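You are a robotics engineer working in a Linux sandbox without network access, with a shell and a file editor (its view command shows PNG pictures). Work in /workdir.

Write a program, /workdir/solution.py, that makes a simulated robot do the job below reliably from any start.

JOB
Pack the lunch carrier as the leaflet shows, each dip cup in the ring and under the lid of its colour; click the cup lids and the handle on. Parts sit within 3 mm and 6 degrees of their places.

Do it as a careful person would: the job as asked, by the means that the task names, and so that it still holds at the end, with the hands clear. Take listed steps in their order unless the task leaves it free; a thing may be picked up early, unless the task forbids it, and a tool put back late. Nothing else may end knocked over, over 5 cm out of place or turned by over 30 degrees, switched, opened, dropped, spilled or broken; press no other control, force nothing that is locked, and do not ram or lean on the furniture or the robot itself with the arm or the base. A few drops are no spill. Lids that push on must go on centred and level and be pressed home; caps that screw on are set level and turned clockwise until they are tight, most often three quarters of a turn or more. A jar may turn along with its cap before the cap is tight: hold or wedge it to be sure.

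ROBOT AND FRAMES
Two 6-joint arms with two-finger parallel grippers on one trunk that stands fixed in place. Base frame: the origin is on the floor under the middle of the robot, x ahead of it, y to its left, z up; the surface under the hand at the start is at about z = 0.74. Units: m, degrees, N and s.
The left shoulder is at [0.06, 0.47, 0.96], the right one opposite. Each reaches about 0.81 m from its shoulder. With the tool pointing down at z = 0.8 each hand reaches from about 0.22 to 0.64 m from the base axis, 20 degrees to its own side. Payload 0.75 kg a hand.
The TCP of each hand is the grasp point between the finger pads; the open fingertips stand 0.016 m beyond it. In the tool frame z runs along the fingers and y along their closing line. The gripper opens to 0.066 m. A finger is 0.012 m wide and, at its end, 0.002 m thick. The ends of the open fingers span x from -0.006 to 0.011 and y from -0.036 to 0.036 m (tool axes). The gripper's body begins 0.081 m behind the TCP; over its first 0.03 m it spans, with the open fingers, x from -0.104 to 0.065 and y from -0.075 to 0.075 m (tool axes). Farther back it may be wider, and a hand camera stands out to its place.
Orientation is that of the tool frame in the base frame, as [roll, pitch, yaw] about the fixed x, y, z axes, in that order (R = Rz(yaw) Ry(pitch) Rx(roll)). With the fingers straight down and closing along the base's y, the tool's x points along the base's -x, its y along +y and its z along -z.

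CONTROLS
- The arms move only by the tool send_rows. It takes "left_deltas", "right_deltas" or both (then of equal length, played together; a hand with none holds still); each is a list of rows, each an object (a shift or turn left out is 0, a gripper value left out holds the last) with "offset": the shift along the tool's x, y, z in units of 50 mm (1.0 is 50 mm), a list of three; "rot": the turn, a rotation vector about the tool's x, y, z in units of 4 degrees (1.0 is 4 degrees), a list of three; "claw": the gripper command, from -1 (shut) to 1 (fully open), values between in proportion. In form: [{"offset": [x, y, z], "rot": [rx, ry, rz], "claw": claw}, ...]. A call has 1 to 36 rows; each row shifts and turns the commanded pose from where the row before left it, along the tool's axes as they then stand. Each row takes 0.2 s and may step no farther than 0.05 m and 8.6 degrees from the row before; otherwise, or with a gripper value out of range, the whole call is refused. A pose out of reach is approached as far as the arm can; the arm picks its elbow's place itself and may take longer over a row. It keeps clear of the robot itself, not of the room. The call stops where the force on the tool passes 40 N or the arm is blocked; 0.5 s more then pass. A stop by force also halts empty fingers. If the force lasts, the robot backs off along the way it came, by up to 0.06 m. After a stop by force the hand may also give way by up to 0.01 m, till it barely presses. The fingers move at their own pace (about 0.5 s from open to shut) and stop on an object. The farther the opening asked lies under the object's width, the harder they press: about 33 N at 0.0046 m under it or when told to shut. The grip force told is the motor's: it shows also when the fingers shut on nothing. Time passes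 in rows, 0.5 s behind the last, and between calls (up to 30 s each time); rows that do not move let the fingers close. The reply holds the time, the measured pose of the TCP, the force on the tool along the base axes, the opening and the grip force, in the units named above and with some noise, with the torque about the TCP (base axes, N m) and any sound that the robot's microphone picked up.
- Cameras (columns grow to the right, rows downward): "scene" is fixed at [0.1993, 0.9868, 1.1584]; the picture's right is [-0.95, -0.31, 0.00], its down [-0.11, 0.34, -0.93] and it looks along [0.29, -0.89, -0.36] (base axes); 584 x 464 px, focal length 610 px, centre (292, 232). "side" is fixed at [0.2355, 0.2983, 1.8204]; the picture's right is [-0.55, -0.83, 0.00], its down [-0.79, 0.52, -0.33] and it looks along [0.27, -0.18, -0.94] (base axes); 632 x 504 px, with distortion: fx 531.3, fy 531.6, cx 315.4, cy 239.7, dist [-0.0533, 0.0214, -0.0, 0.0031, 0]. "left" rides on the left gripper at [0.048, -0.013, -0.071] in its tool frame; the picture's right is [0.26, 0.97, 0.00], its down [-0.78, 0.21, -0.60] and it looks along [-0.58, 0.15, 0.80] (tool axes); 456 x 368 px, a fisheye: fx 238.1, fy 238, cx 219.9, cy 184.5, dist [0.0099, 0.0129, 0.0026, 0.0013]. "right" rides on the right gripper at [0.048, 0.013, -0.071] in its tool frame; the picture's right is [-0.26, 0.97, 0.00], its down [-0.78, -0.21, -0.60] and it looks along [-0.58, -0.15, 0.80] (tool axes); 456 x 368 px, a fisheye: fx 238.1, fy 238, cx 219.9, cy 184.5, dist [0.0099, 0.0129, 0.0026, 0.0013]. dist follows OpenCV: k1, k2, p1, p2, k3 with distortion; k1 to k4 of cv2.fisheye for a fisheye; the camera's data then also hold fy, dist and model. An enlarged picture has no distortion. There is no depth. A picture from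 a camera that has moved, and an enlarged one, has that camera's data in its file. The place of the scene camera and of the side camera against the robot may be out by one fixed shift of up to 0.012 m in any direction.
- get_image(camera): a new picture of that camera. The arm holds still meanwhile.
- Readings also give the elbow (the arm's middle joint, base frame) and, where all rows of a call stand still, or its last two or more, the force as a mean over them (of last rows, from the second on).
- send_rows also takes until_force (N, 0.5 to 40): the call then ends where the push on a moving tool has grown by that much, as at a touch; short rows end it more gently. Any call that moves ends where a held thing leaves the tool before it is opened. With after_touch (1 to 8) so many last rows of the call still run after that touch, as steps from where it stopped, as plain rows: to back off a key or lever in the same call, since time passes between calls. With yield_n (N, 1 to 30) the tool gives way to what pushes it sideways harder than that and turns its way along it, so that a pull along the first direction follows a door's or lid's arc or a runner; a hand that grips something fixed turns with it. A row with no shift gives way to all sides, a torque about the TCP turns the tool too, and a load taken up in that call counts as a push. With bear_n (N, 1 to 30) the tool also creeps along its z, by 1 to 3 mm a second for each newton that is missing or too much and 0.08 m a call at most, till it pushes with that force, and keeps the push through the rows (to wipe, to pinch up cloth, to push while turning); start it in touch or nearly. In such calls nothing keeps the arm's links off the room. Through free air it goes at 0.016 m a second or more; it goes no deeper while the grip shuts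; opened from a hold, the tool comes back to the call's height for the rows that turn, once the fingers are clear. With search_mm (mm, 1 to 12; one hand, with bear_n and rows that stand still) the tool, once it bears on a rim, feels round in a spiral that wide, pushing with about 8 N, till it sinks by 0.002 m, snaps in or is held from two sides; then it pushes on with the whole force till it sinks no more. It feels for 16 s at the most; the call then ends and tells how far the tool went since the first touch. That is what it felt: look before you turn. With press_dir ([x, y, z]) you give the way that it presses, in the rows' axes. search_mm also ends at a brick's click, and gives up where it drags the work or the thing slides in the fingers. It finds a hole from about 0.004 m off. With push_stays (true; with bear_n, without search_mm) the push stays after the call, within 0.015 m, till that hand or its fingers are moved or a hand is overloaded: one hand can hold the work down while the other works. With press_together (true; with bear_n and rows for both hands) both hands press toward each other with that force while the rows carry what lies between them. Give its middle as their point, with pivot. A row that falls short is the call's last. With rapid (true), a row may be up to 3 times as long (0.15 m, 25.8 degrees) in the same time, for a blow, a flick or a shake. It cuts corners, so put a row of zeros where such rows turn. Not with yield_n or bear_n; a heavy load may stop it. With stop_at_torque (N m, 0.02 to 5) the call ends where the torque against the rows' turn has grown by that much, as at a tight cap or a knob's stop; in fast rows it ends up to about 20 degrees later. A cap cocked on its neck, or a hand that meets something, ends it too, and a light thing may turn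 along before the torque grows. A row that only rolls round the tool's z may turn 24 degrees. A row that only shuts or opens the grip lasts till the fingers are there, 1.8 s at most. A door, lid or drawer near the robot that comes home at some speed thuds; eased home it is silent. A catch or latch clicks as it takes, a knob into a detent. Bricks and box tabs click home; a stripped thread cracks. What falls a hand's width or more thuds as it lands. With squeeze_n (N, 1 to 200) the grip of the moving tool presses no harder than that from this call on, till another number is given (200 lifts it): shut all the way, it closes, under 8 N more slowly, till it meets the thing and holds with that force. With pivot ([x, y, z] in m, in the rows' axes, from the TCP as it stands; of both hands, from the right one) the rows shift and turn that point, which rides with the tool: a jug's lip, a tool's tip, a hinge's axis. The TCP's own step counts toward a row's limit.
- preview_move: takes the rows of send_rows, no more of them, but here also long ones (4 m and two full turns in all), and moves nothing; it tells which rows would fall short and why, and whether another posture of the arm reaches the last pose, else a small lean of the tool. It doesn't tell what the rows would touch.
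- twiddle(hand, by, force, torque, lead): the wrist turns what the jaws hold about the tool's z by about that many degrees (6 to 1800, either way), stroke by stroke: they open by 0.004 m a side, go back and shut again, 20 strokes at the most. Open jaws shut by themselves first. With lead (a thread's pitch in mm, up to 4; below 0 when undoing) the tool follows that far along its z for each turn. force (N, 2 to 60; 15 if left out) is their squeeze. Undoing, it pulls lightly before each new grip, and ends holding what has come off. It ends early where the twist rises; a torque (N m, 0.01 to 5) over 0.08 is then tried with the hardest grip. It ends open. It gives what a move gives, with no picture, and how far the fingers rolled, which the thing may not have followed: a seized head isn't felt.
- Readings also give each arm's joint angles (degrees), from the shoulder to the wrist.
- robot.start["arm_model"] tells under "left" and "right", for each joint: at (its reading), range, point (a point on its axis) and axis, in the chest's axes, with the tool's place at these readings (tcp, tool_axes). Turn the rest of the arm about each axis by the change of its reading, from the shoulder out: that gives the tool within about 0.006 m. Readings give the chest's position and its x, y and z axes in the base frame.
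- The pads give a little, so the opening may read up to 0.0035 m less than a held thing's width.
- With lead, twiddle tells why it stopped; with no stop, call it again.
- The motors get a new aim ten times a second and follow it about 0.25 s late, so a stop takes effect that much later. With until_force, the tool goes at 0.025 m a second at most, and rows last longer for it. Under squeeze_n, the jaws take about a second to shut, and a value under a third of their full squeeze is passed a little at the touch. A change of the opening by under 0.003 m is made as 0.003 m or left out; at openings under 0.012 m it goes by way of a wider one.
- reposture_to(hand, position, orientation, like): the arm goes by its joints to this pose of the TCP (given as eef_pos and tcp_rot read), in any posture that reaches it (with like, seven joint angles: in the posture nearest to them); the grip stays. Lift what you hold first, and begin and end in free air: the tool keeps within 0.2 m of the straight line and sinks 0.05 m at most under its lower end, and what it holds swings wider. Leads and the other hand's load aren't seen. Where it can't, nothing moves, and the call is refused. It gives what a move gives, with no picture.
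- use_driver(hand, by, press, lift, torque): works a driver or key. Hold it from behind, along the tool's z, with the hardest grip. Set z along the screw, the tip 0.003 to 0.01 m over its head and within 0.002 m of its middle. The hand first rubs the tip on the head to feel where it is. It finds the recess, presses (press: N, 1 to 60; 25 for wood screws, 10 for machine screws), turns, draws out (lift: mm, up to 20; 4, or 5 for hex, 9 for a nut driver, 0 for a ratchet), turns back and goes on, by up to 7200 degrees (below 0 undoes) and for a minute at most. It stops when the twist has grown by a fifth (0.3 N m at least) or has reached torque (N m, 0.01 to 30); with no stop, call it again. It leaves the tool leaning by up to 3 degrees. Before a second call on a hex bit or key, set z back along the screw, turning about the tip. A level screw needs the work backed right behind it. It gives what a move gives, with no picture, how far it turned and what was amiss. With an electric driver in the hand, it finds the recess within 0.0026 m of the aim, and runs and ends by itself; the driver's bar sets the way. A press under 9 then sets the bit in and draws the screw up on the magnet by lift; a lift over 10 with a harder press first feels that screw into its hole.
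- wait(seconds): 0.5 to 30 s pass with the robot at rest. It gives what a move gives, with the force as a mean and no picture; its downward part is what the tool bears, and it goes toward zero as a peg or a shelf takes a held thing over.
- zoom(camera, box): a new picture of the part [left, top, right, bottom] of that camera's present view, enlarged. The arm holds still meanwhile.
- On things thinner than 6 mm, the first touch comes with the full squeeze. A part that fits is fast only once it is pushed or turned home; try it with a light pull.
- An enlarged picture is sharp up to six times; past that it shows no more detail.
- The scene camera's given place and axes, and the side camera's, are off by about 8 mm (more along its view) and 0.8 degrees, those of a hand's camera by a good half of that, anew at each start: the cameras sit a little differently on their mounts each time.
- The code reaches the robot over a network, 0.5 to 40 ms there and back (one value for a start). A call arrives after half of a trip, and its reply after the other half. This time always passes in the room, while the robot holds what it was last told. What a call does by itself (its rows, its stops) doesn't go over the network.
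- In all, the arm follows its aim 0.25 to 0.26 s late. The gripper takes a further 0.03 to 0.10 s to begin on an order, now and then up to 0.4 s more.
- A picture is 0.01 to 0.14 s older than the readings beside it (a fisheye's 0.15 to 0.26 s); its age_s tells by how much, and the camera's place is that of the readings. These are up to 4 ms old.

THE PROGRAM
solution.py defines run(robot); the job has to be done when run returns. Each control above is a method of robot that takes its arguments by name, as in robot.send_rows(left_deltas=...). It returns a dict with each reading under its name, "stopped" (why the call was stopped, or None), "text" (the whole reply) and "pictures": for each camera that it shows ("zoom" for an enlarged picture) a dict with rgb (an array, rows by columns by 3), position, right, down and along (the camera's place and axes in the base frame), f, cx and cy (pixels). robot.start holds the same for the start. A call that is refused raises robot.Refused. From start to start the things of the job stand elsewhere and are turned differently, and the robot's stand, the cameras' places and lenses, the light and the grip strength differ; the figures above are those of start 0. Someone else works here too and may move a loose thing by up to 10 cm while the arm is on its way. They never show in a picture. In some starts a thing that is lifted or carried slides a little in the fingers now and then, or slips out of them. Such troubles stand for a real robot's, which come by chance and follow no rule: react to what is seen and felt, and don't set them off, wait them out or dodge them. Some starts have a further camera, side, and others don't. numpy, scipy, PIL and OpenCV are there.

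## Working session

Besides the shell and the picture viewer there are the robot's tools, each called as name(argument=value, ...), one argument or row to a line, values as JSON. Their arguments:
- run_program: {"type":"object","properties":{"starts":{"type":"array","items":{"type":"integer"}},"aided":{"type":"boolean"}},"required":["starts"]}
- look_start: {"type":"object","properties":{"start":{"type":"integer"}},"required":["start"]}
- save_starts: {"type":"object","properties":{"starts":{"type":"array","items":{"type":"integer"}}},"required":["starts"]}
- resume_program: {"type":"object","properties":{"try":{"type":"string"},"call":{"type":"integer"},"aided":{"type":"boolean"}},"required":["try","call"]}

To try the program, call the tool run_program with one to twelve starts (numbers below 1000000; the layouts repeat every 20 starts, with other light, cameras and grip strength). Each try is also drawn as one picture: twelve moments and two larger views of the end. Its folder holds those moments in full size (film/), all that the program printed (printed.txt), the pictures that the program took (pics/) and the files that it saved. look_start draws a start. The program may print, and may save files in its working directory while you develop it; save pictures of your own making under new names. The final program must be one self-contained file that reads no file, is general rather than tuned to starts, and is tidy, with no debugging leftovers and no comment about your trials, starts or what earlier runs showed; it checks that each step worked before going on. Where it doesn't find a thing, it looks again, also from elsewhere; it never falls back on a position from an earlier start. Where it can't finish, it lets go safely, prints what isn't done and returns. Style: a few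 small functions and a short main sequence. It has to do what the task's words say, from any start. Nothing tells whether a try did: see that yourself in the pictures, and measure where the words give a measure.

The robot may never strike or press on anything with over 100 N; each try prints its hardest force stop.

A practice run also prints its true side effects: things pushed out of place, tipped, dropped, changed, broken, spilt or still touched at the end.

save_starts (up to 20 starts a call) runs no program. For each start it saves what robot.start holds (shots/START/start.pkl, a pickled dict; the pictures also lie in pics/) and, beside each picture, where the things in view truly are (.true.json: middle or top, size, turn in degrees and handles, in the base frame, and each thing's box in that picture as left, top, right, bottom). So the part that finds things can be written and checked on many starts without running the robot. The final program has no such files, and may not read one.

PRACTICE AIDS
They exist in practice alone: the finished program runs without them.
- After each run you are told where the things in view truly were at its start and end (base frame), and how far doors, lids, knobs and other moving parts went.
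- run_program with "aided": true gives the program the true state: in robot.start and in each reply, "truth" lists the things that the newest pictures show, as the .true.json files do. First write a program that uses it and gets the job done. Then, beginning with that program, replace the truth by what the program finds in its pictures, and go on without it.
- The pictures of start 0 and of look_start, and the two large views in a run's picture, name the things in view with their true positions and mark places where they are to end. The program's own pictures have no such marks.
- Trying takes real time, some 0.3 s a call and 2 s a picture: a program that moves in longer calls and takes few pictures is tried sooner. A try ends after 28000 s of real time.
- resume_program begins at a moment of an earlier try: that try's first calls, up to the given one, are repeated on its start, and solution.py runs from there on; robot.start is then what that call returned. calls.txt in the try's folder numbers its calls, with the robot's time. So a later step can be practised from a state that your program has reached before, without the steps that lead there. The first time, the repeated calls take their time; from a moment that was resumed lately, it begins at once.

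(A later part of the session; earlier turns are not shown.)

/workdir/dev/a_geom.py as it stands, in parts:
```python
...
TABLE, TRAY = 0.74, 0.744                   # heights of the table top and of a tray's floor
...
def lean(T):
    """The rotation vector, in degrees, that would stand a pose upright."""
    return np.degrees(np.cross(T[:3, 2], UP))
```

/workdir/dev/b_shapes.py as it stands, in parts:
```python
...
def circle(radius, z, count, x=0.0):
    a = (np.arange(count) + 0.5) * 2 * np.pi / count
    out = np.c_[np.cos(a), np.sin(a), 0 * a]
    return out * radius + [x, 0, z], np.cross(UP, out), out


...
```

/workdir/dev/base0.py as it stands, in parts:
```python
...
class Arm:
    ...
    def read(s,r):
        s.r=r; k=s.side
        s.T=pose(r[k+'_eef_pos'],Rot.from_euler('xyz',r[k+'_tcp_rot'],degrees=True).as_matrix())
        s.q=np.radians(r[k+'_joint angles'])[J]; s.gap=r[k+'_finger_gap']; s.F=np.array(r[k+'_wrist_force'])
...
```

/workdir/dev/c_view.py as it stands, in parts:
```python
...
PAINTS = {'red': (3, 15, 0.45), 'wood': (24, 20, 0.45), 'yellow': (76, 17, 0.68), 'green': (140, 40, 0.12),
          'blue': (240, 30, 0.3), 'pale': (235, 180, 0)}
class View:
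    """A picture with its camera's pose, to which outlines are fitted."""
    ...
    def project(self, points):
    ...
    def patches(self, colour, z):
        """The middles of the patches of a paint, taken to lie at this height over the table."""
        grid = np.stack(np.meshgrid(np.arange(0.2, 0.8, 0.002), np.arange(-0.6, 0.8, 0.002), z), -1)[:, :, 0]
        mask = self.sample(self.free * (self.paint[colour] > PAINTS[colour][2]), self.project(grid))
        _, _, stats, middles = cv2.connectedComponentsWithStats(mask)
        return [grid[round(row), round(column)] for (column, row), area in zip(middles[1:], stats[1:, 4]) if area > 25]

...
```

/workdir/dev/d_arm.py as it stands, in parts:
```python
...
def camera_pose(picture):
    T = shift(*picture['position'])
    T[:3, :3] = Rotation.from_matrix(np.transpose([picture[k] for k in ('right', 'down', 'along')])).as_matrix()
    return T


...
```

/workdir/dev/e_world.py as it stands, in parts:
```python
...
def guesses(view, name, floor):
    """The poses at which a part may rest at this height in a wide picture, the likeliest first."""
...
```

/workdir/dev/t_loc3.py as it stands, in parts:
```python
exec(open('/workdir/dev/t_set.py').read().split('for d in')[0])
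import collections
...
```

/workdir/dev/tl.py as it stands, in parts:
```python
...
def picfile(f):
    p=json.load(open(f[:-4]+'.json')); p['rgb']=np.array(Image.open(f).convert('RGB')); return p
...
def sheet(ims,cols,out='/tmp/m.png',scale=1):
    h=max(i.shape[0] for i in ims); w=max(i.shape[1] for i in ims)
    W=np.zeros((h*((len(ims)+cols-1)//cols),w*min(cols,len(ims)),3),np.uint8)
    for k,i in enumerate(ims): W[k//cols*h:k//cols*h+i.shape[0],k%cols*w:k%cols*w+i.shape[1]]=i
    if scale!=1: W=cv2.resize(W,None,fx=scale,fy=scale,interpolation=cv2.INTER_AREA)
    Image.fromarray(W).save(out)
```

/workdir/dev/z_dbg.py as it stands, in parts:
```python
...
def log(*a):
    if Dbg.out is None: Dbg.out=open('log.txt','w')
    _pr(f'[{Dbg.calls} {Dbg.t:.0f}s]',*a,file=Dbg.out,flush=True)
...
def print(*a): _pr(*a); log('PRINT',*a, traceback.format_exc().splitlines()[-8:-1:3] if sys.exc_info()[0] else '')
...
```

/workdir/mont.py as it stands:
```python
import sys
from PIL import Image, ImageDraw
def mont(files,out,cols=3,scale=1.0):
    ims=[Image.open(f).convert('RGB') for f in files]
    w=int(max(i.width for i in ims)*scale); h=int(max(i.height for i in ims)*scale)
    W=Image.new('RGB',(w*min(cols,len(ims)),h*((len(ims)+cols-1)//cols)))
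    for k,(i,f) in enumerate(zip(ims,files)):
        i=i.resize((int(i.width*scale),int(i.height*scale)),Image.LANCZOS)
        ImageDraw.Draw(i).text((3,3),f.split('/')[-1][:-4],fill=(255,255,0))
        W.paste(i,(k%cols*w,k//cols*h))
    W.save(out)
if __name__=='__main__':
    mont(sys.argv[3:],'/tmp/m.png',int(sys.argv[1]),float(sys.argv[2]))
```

```bash
cd /workdir/dev; cat z_dbg.py; cat mk.sh lg.sh ctx.sh chk.py ed.py t_set.py; ls /workdir /workdir/runs | head -40
```

```text
# ================= development harness
import pickle,time,sys,traceback,os
np.set_printoptions(precision=1,suppress=True,linewidth=220)
TRUE={'left tray':'rice and adobo tray','right tray':'carrier lid tray','frame':'carrier frame','lid':'carrier lid','handle':'carrier handle','blue tin':'blue rice tin','red tin':'red adobo tin','yellow tin':'yellow dip tin',**{c+' cup':c+' dip cup' for c in COLOURS},**{c+' cap':c+' cup lid' for c in COLOURS}}
class Dbg: calls=0; t=0; n=0; fits=[]; truth={}; out=None; cur=None
def log(*a):
    if Dbg.out is None: Dbg.out=open('log.txt','w')
    _pr(f'[{Dbg.calls} {Dbg.t:.0f}s]',*a,file=Dbg.out,flush=True)
class Rob:
    def __init__(s,r): s.r=r; s.start=r.start; s.Refused=r.Refused
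    def __getattr__(s,k):
        def f(**kw):
            Dbg.calls+=1; r=getattr(s.r,k)(**kw); Dbg.t=r.get('t',Dbg.t)
            for t in r.get('truth',[]): Dbg.truth[t['name']]=t
            for key in r:
                if ('sound' in key or 'heard' in key) and r[key]: log('   SOUND',key,repr(r[key]))
            if 'heard' in r['text']: log('   HEARD',r['text'][r['text'].index('heard'):][:100])
            for key in r:
                if 'reach' in key: log('   SHORT',r[key])
            if k=='reposture_to': log('   ANCHOR')
            if r.get('stopped'): log('   STOPPED',r['stopped'])
            if Dbg.n<0: log(r['text'])
            return r
        return f
def pz(T): return f'{T[:3,3]*1e3} yaw {heading(T[:,0]):.1f} lean {lean(T)[:2]}'
def tru(name):
    t=Dbg.truth.get(TRUE.get(name))
    return f"| true {np.array(t['centre'])*1e3} yaw {t['yaw']} tilt {t['tilt']} foot {t['foot_top_z']}" if t else ''
def caller(skip=('locate','refine','fit','_fit','_locate','_refine','_move','settle','travel','f','wrapper')):
    f=sys._getframe(2); names=[]
    while f and len(names)<2:
        if f.f_code.co_name not in skip: names.append(f)
        f=f.f_back
    return names
_f=View.fit
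_l=View.locate; _r=View.refine
def _locate(self,outline,poses,*a,**k): return _fit(self,outline,poses[0],_l(self,outline,poses,*a,**k))
def _refine(self,outline,T,*a,**k): return _fit(self,outline,T,_r(self,outline,T,*a,**k))
def _fit(self,outline,T,r):
    c=caller(); loc=c[0].f_locals
    name=loc.get('name') or getattr(loc.get('arm'),'load',None) or ''
    if c[0].f_code.co_name=='see_past': name='frame' if c[1].f_code.co_name=='watch' else name.replace('cup','ring').replace('cap','cup')
    Dbg.n+=1
    log(f'  fit#{Dbg.n} {c[0].f_code.co_name}<{c[1].f_code.co_name} {name} q {r[1]:.2f} {pz(r[0])} moved {(r[0][:3,3]-T[:3,3])*1e3} sd {np.sqrt(np.diag(r[2]))[:3]*1e3}',tru(name))
    im=self.picture['rgb'].copy(); im[self.free==0]=im[self.free==0]//2+np.uint8([0,0,50])
    for k,_,px,n in self.trace(outline,r[0]):
        for p in px:
            if abs(p).max()<3000: cv2.circle(im,tuple(int(v) for v in np.round(p*16)),12,(0,255,255),-1,cv2.LINE_AA,4)
    cv2.putText(im,f'{Dbg.n} {c[0].f_code.co_name} {name} {r[1]:.2f}',(3,14),0,.5,(255,0,255),1,cv2.LINE_AA)
    cv2.imwrite(f'f{Dbg.n:04d}.jpg',im[...,::-1],[1,88])
    Dbg.fits.append(dict(n=Dbg.n,call=Dbg.calls,who=c[0].f_code.co_name,name=name,pose=self.pose,free=np.packbits(self.free),T0=T,T=r[0],q=r[1],cov=r[2],pic={k:v for k,v in self.picture.items() if k!='rgb'},jpg=cv2.imencode('.jpg',self.picture['rgb'],[1,95])[1]))
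    return r
View.locate=_locate; View.refine=_refine
_m=Arm.move; Dbg.moves=[]
def _move(self,T,*a,**k):
    q0=self.joints(self.read)
    try: _m(self,T,*a,**k)
    finally:
        Dbg.moves.append(dict(arm=self.side,load=self.load,a=a,k=k,q0=q0,goal=self.joints(self.as_read(T)),cmd=self.command is not None and self.joints(self.command),q=self.joints(self.read),side=Dbg.side,call=Dbg.calls))
        c=caller(); log(f' move {self.side[0]} {c[0].f_code.co_name} to {T[:3,3]*1e3} miss {(self.pose[:3,3]-T[:3,3])*1e3} {norm(angles(inv(T)@self.pose)):.1f}deg q {self.joints(self.read)[3:].round()} F {self.force} gap {self.gap*1e3:.1f}')
Arm.move=_move
_g=Arm.grip
def _grip(self,*a,**k): _g(self,*a,**k); log(f' grip {self.side[0]} {a} gap {self.gap*1e3:.1f} force',self.reply[self.side+'_gripper_force'])
Arm.grip=_grip
_p=plan
def plan(bench,name,goals,*a):
    t=time.process_time(); w=_p(bench,name,goals,*a); Dbg.cur=name
    log(f'plan {name} {time.process_time()-t:.1f}s',w and f'{w[0].side} start {pz(w[2])} axis {w[3][:3,2].round(2).tolist()} goal {pz(w[4])} clear {clearance(w[2]@w[3],PARTS[name].width+.016,obstacles(bench,name,*a[1:]))*1e3:.0f} {clearance(w[4]@w[3],PARTS[name].width+.007,obstacles(bench,name,*a[1:]))*1e3:.0f}'); return w
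_s=Arm.send; Dbg.wr=[]
def _send(self,*a,**k):
    f=sys._getframe(1); Dbg.side=f.f_locals.get('side')
    try: _s(self,*a,**k)
    finally:
        if self.command is not None: Dbg.wr.append(dict(arm=self.side,load=self.load,cmd=self.joints(self.command),q=self.joints(self.read),F=self.force,M=np.array(self.reply[self.side+'_ft_torque']),who=f.f_code.co_name))
        if f.f_code.co_name=='press': t=f.f_locals['touch']; log('   PRESS',(self.pose[:3,3]-t[:3,3])*1e3,angles(self.pose@inv(t)),'F',self.force,tru(Dbg.cur))
Arm.send=_send
_st=descend
def descend(arm,eye,goal,height,*a,**k):
    m=_st(arm,eye,goal,height,*a,**k); log(f'   MISS {arm.load} h {height*1e3:.0f}',m[:3,3]*1e3,angles(m)); return m
_cf=confirm
def confirm(bench,eye,name,goal,within):
    try: _cf(bench,eye,name,goal,within)
    finally:
        if name in bench.places: miss=inv(goal)@bench.places[name]; log('CONFIRM',name,miss[:3,3]*1e3,angles(miss),f'proud {proud(name,miss)*1e3:.1f}')
def save(bench,k):
    pickle.dump(dict(ver=1,calls=Dbg.calls,places=bench.places,stack=bench.stack,homes=bench.homes,k=k,arms=[{a:v for a,v in arm.__dict__.items() if a not in('robot','wide','reply')}|{'pic':arm.wide.picture} for arm in bench.arms]),open(f'state{k}.pkl','wb'))
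def restore(robot,f):
    S=pickle.load(open(f,'rb')); bench=Bench.__new__(Bench); bench.places,bench.stack=S['places'],S['stack']; arms=[]; bench.homes=S.get('homes',{})
    for d in S['arms']:
        a=Arm.__new__(Arm); a.__dict__.update(d); a.robot=robot; a.clicked=False; a.mount=None; a.friction=d.get('friction',np.array([0.15, 1.0, 0.45, 0.15, 0.2, 0.2])); a.wide=View(d['pic'],np.eye(4)); a.reply=robot.start; arms.append(a)
        if not S.get('ver'): a.command=None; a.sag,a.friction=np.array([[0, 1.25, -0.6, 0, 0.35, 0], [0.15, 0.95, 0.5, 0.15, 0.25, 0.2]])
    bench.left,bench.right=bench.arms=tuple(arms); Dbg.calls=S['calls']; return bench,S['k']
_pr=print
def print(*a): _pr(*a); log('PRINT',*a, traceback.format_exc().splitlines()[-8:-1:3] if sys.exc_info()[0] else '')
def run(robot):
    robot=Rob(robot); bench,first=restore(robot,RESUME) if RESUME else (Bench(robot),0)
    try:
        for k,(step,*args) in enumerate([(Bench.survey,)]+[(s,n) for n,s in STEPS.items()]):
            if k<first: continue
            if k>=LAST: k-=1; break
            log(f'STEP {k}',step.__name__,args,f'cpu {time.process_time():.0f}'); save(bench,k)
            if not attempt(bench,step,*args): print('NOT DONE',k,args); break
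        save(bench,k+1)
        if LAST==99: attempt(bench,recover)
        if 'extra' in globals(): extra(bench)
        log('END')
    except Exception as e:
        log('ERROR',traceback.format_exc()); print('step',k,repr(e))
    pickle.dump(Dbg.wr,open('wr.pkl','wb')); pickle.dump(Dbg.moves,open('moves.pkl','wb')); pickle.dump(Dbg.fits,open('fits.pkl','wb'))
#!/bin/bash
# mk.sh [state file|None] [last step]
cd /workdir/dev; cat a_geom.py b_shapes.py c_view.py d_arm.py e_world.py f_plan.py g_steps.py z_dbg.py $3 > ../solution.py
if [ -n "$1" ] && [ "$1" != None ]; then echo "RESUME='/workdir/runs/$1'" >> ../solution.py; python -c "import pickle;print('call',pickle.load(open('/workdir/runs/$1','rb'))['calls'])"; else echo "RESUME=None" >> ../solution.py; fi
echo "LAST=${2:-99}" >> ../solution.py; cd /tmp; python -c "import sys;sys.path.insert(0,'/workdir');import solution"
#!/bin/bash
# lg.sh RUN [grep pattern] : compact log
grep -E "${2:-.}" /workdir/runs/$1/log.txt | sed -E 's/ sd \[[^]]*\]//; s/ +/ /g; s/\[ /[/g; s/ \]/]/g' | cut -c1-${W:-200}
#!/bin/bash
# ctx.sh RUN pattern before after [max lines]
W=260 /workdir/dev/lg.sh $1 | grep -v "move . \(park\|hover\|find\)\| grip " | sed -E 's/ q \[[^]]*\] F/ F/; s/ moved \[[^]]*\]//; s/ foot.*//; s/^\[([0-9]+) [0-9]+s\]/\1/; s/ gap [0-9.]+$//' | grep -m${5:-1} -B$3 -A$4 -E "$2" | cut -c1-150
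"""chk.py RUNPREFIX : judge ends from the saved truth"""
import sys,glob,re,os
for d in sorted(glob.glob(f'/workdir/runs/{sys.argv[1]}*')):
    print(os.path.basename(d),os.listdir(d)[:0],end=' ')
    if os.path.exists(d+'/log.txt'):
        L=open(d+'/log.txt').read()
        print('snaps',len(re.findall('HEARD.*snap',L)),'other',[l[:50] for l in re.findall('HEARD (.*)',L) if 'snap' not in l],'stops',L.count('STOPPED'),'short',L.count('SHORT'),'err',L.count('ERROR'))
def sub(f,a,b,n=1):
    f='/workdir/dev/'+f; s=open(f).read(); assert a in s,(f,a); open(f,'w').write(s.replace(a,b,n))
def between(f,a,b,new):
    f='/workdir/dev/'+f; s=open(f).read(); i=s.index(a); j=s.index(b,i+1) if b else len(s); open(f,'w').write(s[:i]+new+s[j:])
__name__='x'
exec(open('/workdir/dev/t_cal2.py').read())
load('a_geom.py','b_shapes.py','c_view.py','d_arm.py','e_world.py','f_plan.py','g_steps.py')
import re,os
def info(run):
    R={}
    for l in open(f'/workdir/runs/{run}/log.txt'):
        m=re.search(r'fit#(\d+) (\S+) .*\| true \[([^\]]*)\] yaw (\S+) tilt (\S+)',l)
        if m: R[int(m[1])]=(m[2],np.array(m[3].split(),float),float(m[4]),float(m[5]))
    return R
for d in sorted(glob.glob('/workdir/runs/03[45]_*')):
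    run=os.path.basename(d); I=info(run); last=-1; out=[]
    for v,f in views(run,lambda f:f['who']=='track' and f['name'].endswith('cup')):
        if I[f['n']][0]!='track<centre_on' or f['T0'][2,3]>.86 or f['call']==last: continue
        last=f['call']; c=f['name'].split()[0]
        T,q,_=v.refine(partial(cup_top_outline,c),f['T0'],.001)
        out.append(f"{f['q']:.2f}/{q:.2f} dz {(T[2,3]-f['T'][2,3])*1e3:.1f}")
    print(run,*out,sep=' | ')
/workdir:
dev
mont.py
pics
runs
shots
solution.py
start0

/workdir/runs:
002_start0
004_start0
005_start0
005_start1
005_start7
006_start3
007_start1
007_start12
007_start13
007_start14
007_start18
007_start19
007_start2
007_start4
007_start6
007_start9
008_start0
009_start13
009_start14
009_start18
009_start2
010_start0
011_start0
012_start0
012_start1
013_start0
013_start2
014_start0
015_start0
016_start0
```

```bash
cd /workdir/dev; W=230 ./lg.sh 040_start46 "fit#.*handle|PRINT|STEP" | head -60; cat t_cal2.py | head -30; cat tl.py
```

```text
[0 0s] STEP 0 survey [] cpu 0
[38 35s] fit#17 examine<scan handle q 0.20 [440.4 258.4 752.3] yaw 139.5 lean [43.6 -37.2] moved [1.3 1.2 -1.2] | true [375. -390. 775.] yaw 0.0 tilt 0 foot [0.744, 0.805]
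[43 42s] fit#20 examine<scan handle q 0.14 [580.6 230.7 766.] yaw -126.1 lean [33.7 46.3] moved [-8.3 -23.2 12.5] | true [375. -390. 775.] yaw 0.0 tilt 0 foot [0.744, 0.805]
[49 49s] fit#22 examine<scan handle q 0.24 [507.2 213.1 740.2] yaw 62.5 lean [-26.5 -50.8] moved [14.9 11.9 -13.3] | true [375. -390. 775.] yaw 0.0 tilt 0 foot [0.744, 0.805]
[54 55s] fit#23 examine<scan handle q 0.63 [369.1 -341.3 801.7] yaw 10.1 lean [-56.3 -9.4] moved [-25.4 66.8 48.2] | true [375. -390. 775.] yaw 0.0 tilt 0 foot [0.744, 0.805]
[55 55s] fit#24 examine<scan handle q 0.51 [390.4 -446.9 800.5] yaw -167.5 lean [55.7 12.9] moved [-15. 65. 47.] | true [375. -390. 775.] yaw 0.0 tilt 0 foot [0.744, 0.805]
[55 55s] STEP 1 place_frame ['frame'] cpu 26
[162 267s] STEP 2 lower_on ['blue tin'] cpu 74
[202 331s] STEP 3 lower_on ['red tin'] cpu 80
[237 389s] STEP 4 lower_on ['yellow tin'] cpu 88
[273 448s] STEP 5 seat_cup ['red cup'] cpu 93
[306 494s] STEP 6 seat_cup ['yellow cup'] cpu 95
[334 537s] STEP 7 seat_cup ['green cup'] cpu 97
[362 577s] STEP 8 cap_cup ['red cap'] cpu 98
[396 631s] PRINT Trouble: the red cap does not slip into place. [' arm, goal = centre_on(bench, name, filled_ring_outline, cup_top_outline, CAP_SEAT)', ' settle(arm, arm, goal, 0.004)', " raise Failed(f'the {arm.load} does not sli
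[446 703s] STEP 9 cap_cup ['yellow cap'] cpu 104
[488 758s] STEP 10 cap_cup ['green cap'] cpu 106
[523 806s] STEP 11 lower_on ['lid'] cpu 108
[557 866s] STEP 12 fit_handle ['handle'] cpu 113
[570 884s] fit#162 examine<scan handle q 0.21 [787.8 772. 742.5] yaw 0.9 lean [0.5 2.2] moved [7.8 -0. -1.5] | true [380. -389. 775.] yaw 1.0 tilt 0 foot [0.744, 0.805]
[573 887s] fit#163 examine<scan handle q 0.20 [748.4 769.4 739.] yaw 5.7 lean [0.8 -3.7] moved [0.4 -4.6 -5.] | true [380. -389. 775.] yaw 1.0 tilt 0 foot [0.744, 0.805]
[589 910s] fit#164 examine<scan handle q 0.58 [383.3 -340.3 809.] yaw -1.9 lean [-56.9 2.2] moved [-22.7 63.5 55.5] | true [380. -389. 775.] yaw 1.0 tilt 0 foot [0.744, 0.805]
[590 910s] fit#165 examine<scan handle q 0.49 [377.2 -439.2 823.5] yaw 166.7 lean [52.6 -8.2] moved [-28.8 69. 70.] | true [380. -389. 775.] yaw 1.0 tilt 0 foot [0.744, 0.805]
[590 910s] PRINT Trouble: the handle was not found. [' t=time.process_time(); w=_p(bench,name,goals,*a); Dbg.cur=name', ' starts = turned(name, bench.locate(name))', " raise Failed(f'the {name} was not found')"]
[602 930s] fit#166 examine<scan handle q 0.20 [749.2 791.7 738.8] yaw 94.2 lean [0.1 1.] moved [-2.8 7.7 -5.2] | true [380. -389. 775.] yaw 1.0 tilt 0 foot [0.744, 0.805]
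[610 944s] fit#167 examine<scan handle q 0.30 [387. -393.3 748.7] yaw 3.3 lean [-57.1 -3.4] moved [-2.4 -5.5 -4.8] | true [380. -389. 775.] yaw 1.0 tilt 0 foot [0.744, 0.805]
[611 944s] fit#168 examine<scan handle q 0.29 [390.2 -491.6 752.1] yaw -179.2 lean [57.3 0.8] moved [-1.8 0.6 -1.4] | true [380. -389. 775.] yaw 1.0 tilt 0 foot [0.744, 0.805]
[622 957s] fit#169 examine<scan handle q 0.66 [382.8 -397.4 747.2] yaw 0.1 lean [0.2 -0.9] moved [-1.2 4.6 3.2] | true [380. -389. 775.] yaw 1.0 tilt 0 foot [0.744, 0.805]
[626 965s] fit#170 examine<pick_up handle q 0.67 [377.9 -391.3 743.9] yaw 0.9 lean [0.4 -0.1] moved [-6.3 9.6 -0.1] | true [380. -389. 775.] yaw 1.0 tilt 0 foot [0.744, 0.805]
[629 968s] fit#171 pick_up<fetch handle q 0.65 [378.3 -391.3 745.] yaw 0.9 lean [0.5 -0.3] moved [0.4 -0. 1.1] | true [380. -389. 775.] yaw 1.0 tilt 0 foot [0.744, 0.805]
[638 988s] fit#172 track<watch handle q 0.68 [268.3 -12.7 959.] yaw -178.2 lean [2.4 0.6] moved [-15.3 0.4 0.7] | true [276. -4. 986.] yaw -180.0 tilt 1 foot [0.955, 1.017]
[640 988s] fit#174 track<watch handle q 0.68 [269. -11.1 958.3] yaw -179.5 lean [2.2 -0.1] moved [0.7 1.6 -0.7] | true [276. -4. 986.] yaw -180.0 tilt 1 foot [0.955, 1.017]
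[642 993s] fit#175 track<descend handle q 0.50 [280.3 -16.2 922.7] yaw -179.2 lean [0.8 -1.1] moved [0.2 -0.7 -0.7] | true [288. -10. 950.] yaw -179.0 tilt 2 foot [0.918, 0.983]
[642 993s] fit#176 track<descend handle q 0.50 [280.3 -16.2 922.7] yaw -179.2 lean [0.8 -1.1] moved [7.6 8.9 -4.2] | true [288. -10. 950.] yaw -179.0 tilt 2 foot [0.918, 0.983]
[644 996s] fit#177 track<descend handle q 0.57 [282.5 -15.1 913.3] yaw -179.0 lean [0.3 -0.5] moved [-0.1 0.1 -0.1] | true [290. -9. 941.] yaw -179.0 tilt 2 foot [0.91, 0.973]
[647 999s] fit#178 track<descend handle q 0.56 [283.9 -13. 914.2] yaw -178.8 lean [0.3 -0.2] moved [0.2 0. -0.1] | true [292. -7. 942.] yaw -179.0 tilt 2 foot [0.911, 0.973]
[649 1001s] fit#179 track<descend handle q 0.63 [284.1 -12.6 899.8] yaw -179.3 lean [-0.3 -0.] moved [-0.1 0.1 0.3] | true [292. -7. 928.] yaw -179.0 tilt 2 foot [0.896, 0.959]
[652 1009s] fit#180 track<lower_on handle q 0.64 [284.9 -12.6 898.8] yaw -179.4 lean [1. 0.6] moved [0.5 -0.3 -1.] | true [292. -6. 926.] yaw -179.0 tilt 1 foot [0.894, 0.958]
[655 1016s] fit#181 track<lower_on handle q 0.62 [284.3 -12.8 896.7] yaw -179.5 lean [0.7 0.5] moved [-0.1 -0.4 0.7] | true [292. -7. 924.] yaw -179.0 tilt 1 foot [0.892, 0.956]
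[658 1020s] fit#182 confirm<confirm handle q 0.67 [284.1 -12.6 895.6] yaw -179.6 lean [1. -0.2] moved [0.1 0.1 0.3] | true [292. -6. 924.] yaw -179.0 tilt 0 foot [0.893, 0.954]
[662 1031s] fit#183 examine<click_on handle q 0.64 [297.2 -16.9 896.2] yaw -179.3 lean [0. -0.4] moved [13.1 -4.3 0.5] | true [292. -6. 924.] yaw -179.0 tilt 0 foot [0.893, 0.954]
exec(open('/workdir/dev/t_cal.py').read())
def views(run,test):
    for f in pickle.load(open(f'/workdir/runs/{run}/fits.pkl','rb')):
        if test(f):
            p=dict(f['pic']); p['rgb']=cv2.imdecode(f['jpg'],1); v=View(p,f['pose']); v.free=np.unpackbits(f['free'])[:v.free.size].reshape(v.free.shape); yield v,f
if __name__=='__main__':
  items=[[v,f['T'],()] for r in ('028_start1','024_start0','024_start2','024_start3','020_start0') for v,f in views(r,lambda f:f['name']=='lid' and f['q']>.5 and f['n'] not in (13,16,18) or (f['name']=='lid' and f['who']=='examine' and f['q']>.6))]
  print(len(items))
  def make(p):
    def o(eye): return cylinder((0,0,p[1]),(0,0,p[2]),p[0],eye,'blue',100)+cylinder((0,0,p[4]),(0,0,p[5]),p[3],eye,'dark',30)
    return o
  p=calib(items,make,[64,5,7.3,11.8,21,30],free=[2,3,4,5],slack=(.02,.02,.02,3,3,3))
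  for v,T,_ in items: print(T[:3,3]*1e3,lean(T))
  sheet([draw(v,[(make(p*1e-3),T,(255,255,0))]) for v,T,_ in items[:9]],3)
import json,glob,pickle,sys,time
from PIL import Image
def load(*files):
    exec(''.join(open('/workdir/dev/'+f).read() for f in files),globals())
    np.set_printoptions(precision=1,suppress=True,linewidth=200)
def picfile(f):
    p=json.load(open(f[:-4]+'.json')); p['rgb']=np.array(Image.open(f).convert('RGB')); return p
def draw(view,items,scale=1,text=''):
    im=cv2.resize(np.ascontiguousarray(view.picture['rgb']),None,fx=scale,fy=scale,interpolation=cv2.INTER_CUBIC)
    f=cv2.resize(view.free,None,fx=scale,fy=scale); im[f==0]=im[f==0]//2+np.uint8([0,0,60])
    for o,T,c in items:
        for k,_,px,n in view.trace(o,T):
            for p in px:
                if abs(p).max()<3000: cv2.circle(im,tuple(int(v) for v in np.round(((p+.5)*scale-.5)*16)),16,c,-1,cv2.LINE_AA,4)
    for i,l in enumerate(text.split('\n')): cv2.putText(im,l,(3,14+14*i),0,.45,(255,255,0),1,cv2.LINE_AA)
    return im
def sheet(ims,cols,out='/tmp/m.png',scale=1):
    h=max(i.shape[0] for i in ims); w=max(i.shape[1] for i in ims)
    W=np.zeros((h*((len(ims)+cols-1)//cols),w*min(cols,len(ims)),3),np.uint8)
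    for k,i in enumerate(ims): W[k//cols*h:k//cols*h+i.shape[0],k%cols*w:k%cols*w+i.shape[1]]=i
    if scale!=1: W=cv2.resize(W,None,fx=scale,fy=scale,interpolation=cv2.INTER_AREA)
    Image.fromarray(W).save(out)
```

```bash
cd /workdir/runs/040_start46; ls pics | head -70 | tr '\n' ' '; python /workdir/mont.py 3 1 f0023.jpg f0024.jpg f0164.jpg f0167.jpg f0168.jpg f0169.jpg; W=200 /workdir/dev/lg.sh 040_start46 | sed -n 1,75p | grep -v " grip " | cut -c1-130 | tail -32
```

```text
000_left.json 000_left.png 000_right.json 000_right.png 000_scene.json 000_scene.png 000_side.json 000_side.png 007_zoom.json 007_zoom.png 008_left.json 008_left.png 009_zoom.json 009_zoom.png 011_left.json 011_left.png 012_zoom.json 012_zoom.png 013_zoom.json 013_zoom.png 014_zoom.json 014_zoom.png 015_zoom.json 015_zoom.png 016_zoom.json 016_zoom.png 018_zoom.json 018_zoom.png 019_zoom.json 019_zoom.png 020_zoom.json 020_zoom.png 021_zoom.json 021_zoom.png 022_zoom.json 022_zoom.png 024_left.json 024_left.png 025_zoom.json 025_zoom.png 027_zoom.json 027_zoom.png 029_left.json 029_left.png 032_left.json 032_left.png 033_zoom.json 033_zoom.png 037_zoom.json 037_zoom.png 038_right.json 038_right.png 039_zoom.json 039_zoom.png 041_right.json 041_right.png 042_zoom.json 042_zoom.png 043_zoom.json 043_zoom.png 045_zoom.json 045_zoom.png 046_zoom.json 046_zoom.png 048_right.json 048_right.png 049_zoom.json 049_zoom.png 051_zoom.json 051_zoom.png [49 49s] fit#22 examine<scan handle q 0.24 [507.2 213.1 740.2] yaw 62.5 lean [-26.5 -50.8] moved [14.9 11.9 -13.3] | true [375. -3
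[50 52s] move r find to [440. -360. 1050.] miss [0.2 -0.4 2.1] 0.3deg q [1. 93. 17.] F [-11.7 -2.5 -6.5] gap 65.9
[52 55s] move r find to [280. 20. 1050.] miss [-9.4 -21. -0.3] 0.2deg q [1. 111. 66.] F [-9.1 -22.1 -11.4] gap 65.9
[54 55s] fit#23 examine<scan handle q 0.63 [369.1 -341.3 801.7] yaw 10.1 lean [-56.3 -9.4] moved [-25.4 66.8 48.2] | true [375. -3
[55 55s] fit#24 examine<scan handle q 0.51 [390.4 -446.9 800.5] yaw -167.5 lean [55.7 12.9] moved [-15. 65. 47.] | true [375. -390
[55 55s] STEP 1 place_frame ['frame'] cpu 26
[55 55s] plan yellow cap 0.2s None
[55 55s] plan yellow cap 0.4s right start [472.8 -354.6 744.] yaw -75.0 lean [0. -0.] axis [0.0, 0.0, -1.0] goal [280. -18.5 740.]
[57 84s] move r hover_over to [473.9 -358.5 1020.] miss [-1.1 -1.1 1.7] 0.3deg q [1. 90. 91.] F [-11.5 -2.4 -4.] gap 65.9
[58 86s] move r hover_over to [473.9 -358.5 826.3] miss [-1.1 -0.7 -0.5] 0.2deg q [1. 57. 91.] F [4.1 0.5 3.6] gap 65.9
[59 86s] fit#25 examine<pick_up yellow cap q 0.71 [470.5 -345.4 744.4] yaw -75.0 lean [3.1 0.4] moved [-2.3 9.1 0.4] | true [471. 
[60 88s] move r pick_up to [471.2 -347.3 812.4] miss [-0.7 0.6 -1.] 0.2deg q [1. 55. 92.] F [2.2 -0.3 4.3] gap 65.9
[62 88s] fit#26 pick_up<fetch yellow cap q 0.68 [470.5 -346.4 743.3] yaw -75.0 lean [0.1 -0.] moved [0.2 -2.4 -1.1] | true [471. -
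[63 90s] move r pick_up to [471.4 -349.7 786.3] miss [1.1 0.5 0.5] 0.3deg q [1. 51. 92.] F [3.6 1.8 3.9] gap 55.0
[64 91s] move r pick_up to [471.4 -349.7 761.3] miss [0.4 0.4 -0.8] 0.3deg q [1. 48. 92.] F [0.2 0. 7.8] gap 55.0
[66 94s] move r pick_up to [471.4 -349.4 800.4] miss [0.8 0.1 -4.1] 0.6deg q [1. 54. 92.] F [-1.3 -0.7 -6.3] gap 38.7
[67 97s] move r set_down to [472.2 -349.3 1020.] miss [-0.7 -0.1 -2.5] 0.5deg q [1. 91. 92.] F [-1.2 -1.2 -6.4] gap 38.7
[68 100s] move r set_down to [282.7 -20. 1020.] miss [-1. -0.1 -0.4] 0.1deg q [1. 100. 95.] F [-8.2 -19. -8.2] gap 38.7
[69 103s] move r set_down to [282.7 -20. 802.1] miss [-2.1 0.7 -1.5] 0.3deg q [1. 65. 94.] F [2.7 4.1 3.3] gap 38.7
[70 103s] fit#27 track<set_down yellow cap q 0.76 [278.1 -18.5 783.4] yaw -29.7 lean [1.1 -0.5] moved [0.2 -0.6 -0.1] | true [273.
[71 104s] move r set_down to [284.6 -20. 775.1] miss [-0.5 -2.6 -1.5] 0.7deg q [1. 62. 94.] F [-2. -3.6 3.] gap 38.7
[72 106s] move r set_down to [284.6 -20. 755.1] miss [1.1 1.1 4.2] 0.3deg q [1. 60. 94.] F [-4.9 -9.2 9.5] gap 38.9
[74 109s] move r let_go to [285.8 -18.8 809.4] miss [0.7 0.6 -2.3] 0.3deg q [1. 66. 94.] F [-1.4 -1.6 -6.5] gap 47.8
[75 109s] fit#28 examine<set_down yellow cap q 0.64 [282.4 -18.3 743.4] yaw -30.0 lean [0.2 -0.3] moved [2.4 0.1 3.4] | true [278.
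[75 109s] plan yellow cap 0.3s left start [282.5 -18.3 743.4] yaw 30.0 lean [0. -0.] axis [0.0, 0.0, -1.0] goal [420. 241.5 744.] 
[76 112s] move r park to [286.5 -18.2 1020.] miss [1.4 1.3 -0.4] 0.6deg q [1. 101. 95.] F [-9.1 -18.4 -8.5] gap 47.8
[77 115s] move r park to [300. -380. 1050.] miss [-1.4 -0.5 6.8] 1.1deg q [1. 90. 21.] F [8.5 4.8 4.8] gap 47.8
[79 119s] move l hover_over to [278.4 6.2 1020.] miss [0.8 1. -2.2] 0.7deg q [-5. 93. -95.] F [-9.7 18.6 -7.4] gap 65.9
[80 121s] move l hover_over to [288.3 -14.9 834.3] miss [-0.3 1.3 -3.5] 0.6deg q [-5. 67. -96.] F [0.1 1.1 3.9] gap 65.9
[81 121s] fit#29 examine<pick_up yellow cap q 0.69 [274. -14.9 743.3] yaw 30.0 lean [-0.9 0.6] moved [-8.5 3.3 -0.1] | true [278. 
[82 122s] move l pick_up to [276.7 -13.6 811.3] miss [0.8 -0.2 -0.6] 0.5deg q [-5. 63. -97.] F [2. -3.1 4.3] gap 65.9
[84 123s] fit#30 pick_up<fetch yellow cap q 0.74 [274.5 -15.5 744.] yaw 30.0 lean [-0.1 0.1] moved [0.7 -0.2 0.7] | true [278. -11
```

View /tmp/m.png

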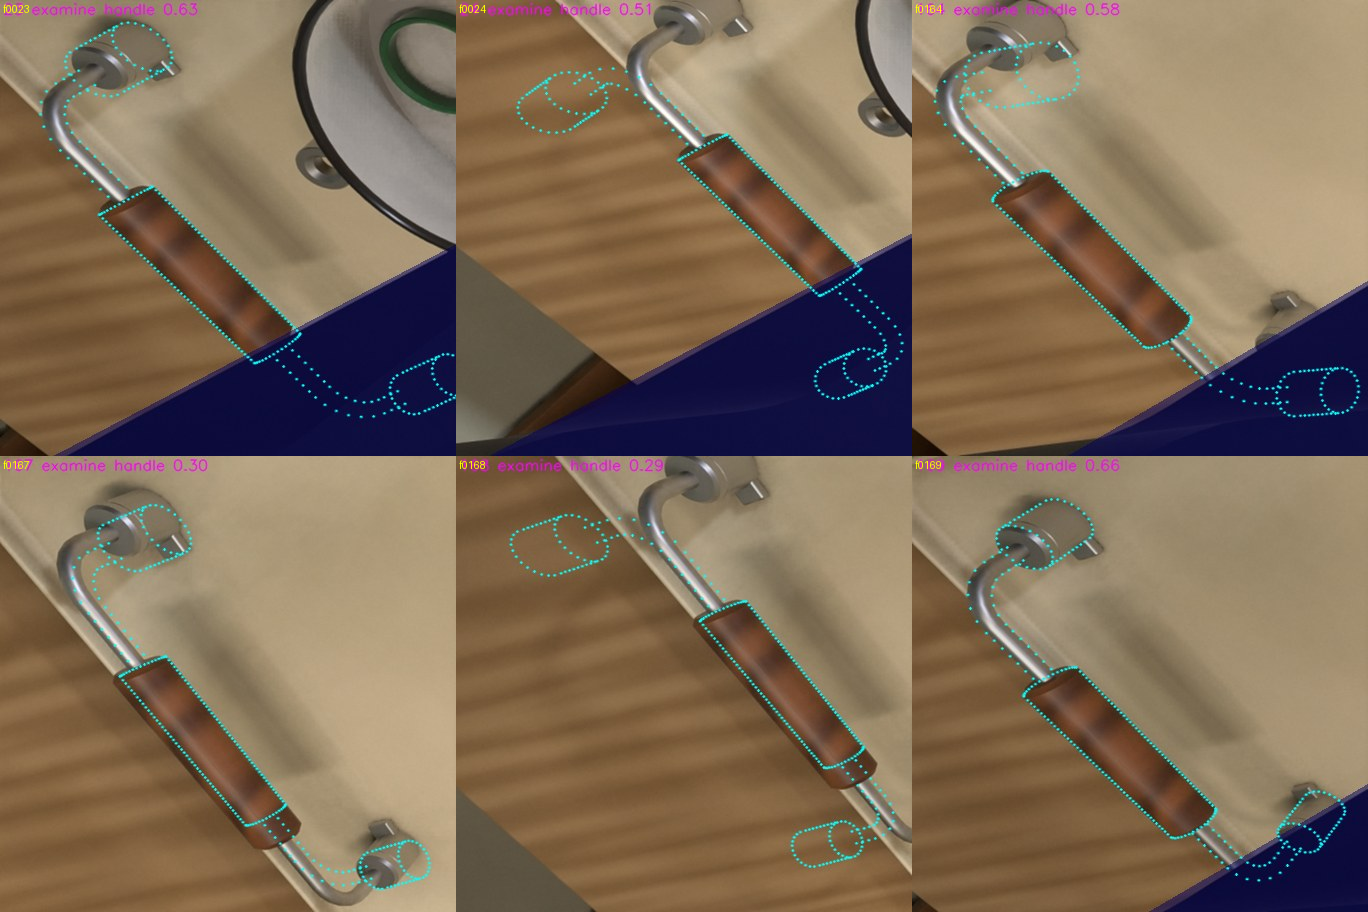

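```bash
cd /workdir/dev; cat > /tmp/h1.py <<'E'
exec(open('/workdir/dev/t_set.py').read().split('for d in sorted')[0])
ims=[]
for f in sorted(glob.glob('/workdir/runs/040_start46/pics/*_right.png'))[1:9]:
    p=picfile(f); v=View(p,camera_pose(p))
    m=(v.paint['wood']>PAINTS['wood'][2])
    im=p['rgb'].copy(); im[m]=(255,0,255)
    c=v.project([[.375,-.39,.796]])[0]; cv2.circle(im,tuple(map(int,c)),3,(0,255,0),-1)
    x,y=map(int,c)
    if 0<=x<456 and 0<=y<368:
        col=np.log(cv2.GaussianBlur(np.float32(p['rgb']),(0,0),.8)+30)[y,x]; ch=col[0]-col[1]+1j*(col[1]-col[2]); print(f[-13:],p['rgb'][y,x],np.angle(ch,deg=True),abs(ch))
    print([ (np.round(q[:2]*1e3)).tolist() for q in v.patches('wood',.796)])
    print([ ((T[:3,3]*1e3).round().tolist(),lean(T).round().tolist()) for T in guesses(v,'handle',TRAY)])
    ims.append(im)
sheet(ims,3)
E
OMP_NUM_THREADS=1 python /tmp/h1.py
```

```text
038_right.png [170 150 118] 62.048794 0.22070937
[[374.0, 132.0], [454.0, 224.0], [466.0, 270.0]]
[([477.0, 283.0, 754.0], [-12.0, -56.0, 0.0]), ([435.0, 231.0, 754.0], [43.0, -38.0, 0.0]), ([501.0, 313.0, 754.0], [-43.0, 38.0, 0.0])]
041_right.png [160 142 111] 63.058254 0.22490628
[[374.0, 132.0], [432.0, 126.0], [454.0, 222.0], [502.0, 220.0], [466.0, 270.0]]
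[([502.0, 228.0, 744.0], [0.0, 0.0, 0.0]), ([446.0, 227.0, 754.0], [50.0, -29.0, 0.0]), ([486.0, 289.0, 754.0], [-23.0, -52.0, 0.0]), ([499.0, 314.0, 754.0], [-46.0, 34.0, 0.0])]
048_right.png [137 119  92] 61.115147 0.23578542
[[528.0, 128.0], [398.0, 140.0], [796.0, 182.0], [472.0, 226.0], [518.0, 228.0]]
[([495.0, 306.0, 754.0], [-29.0, -50.0, 0.0]), ([574.0, 240.0, 754.0], [34.0, 46.0, -0.0])]
053_right.png [119  79  52] 41.859985 0.38206565
[[536.0, 122.0]]
[]
055_right.png [115  76  50] 42.21709 0.38522503
[[496.0, 96.0], [370.0, 104.0]]
[([473.0, 147.0, 754.0], [-12.0, -56.0, 0.0]), ([496.0, 88.0, 744.0], [0.0, 0.0, 0.0])]
059_right.png [115  85  69] 32.714508 0.28925824
[]
[]
062_right.png [180 160 126] 62.697865 0.22100213
[[362.0, 144.0]]
[([367.0, -429.0, 754.0], [-56.0, -12.0, 0.0]), ([405.0, -531.0, 754.0], [56.0, 12.0, -0.0])]
629_right.png [151 134 105] 63.382126 0.2236762
[]
[]
```

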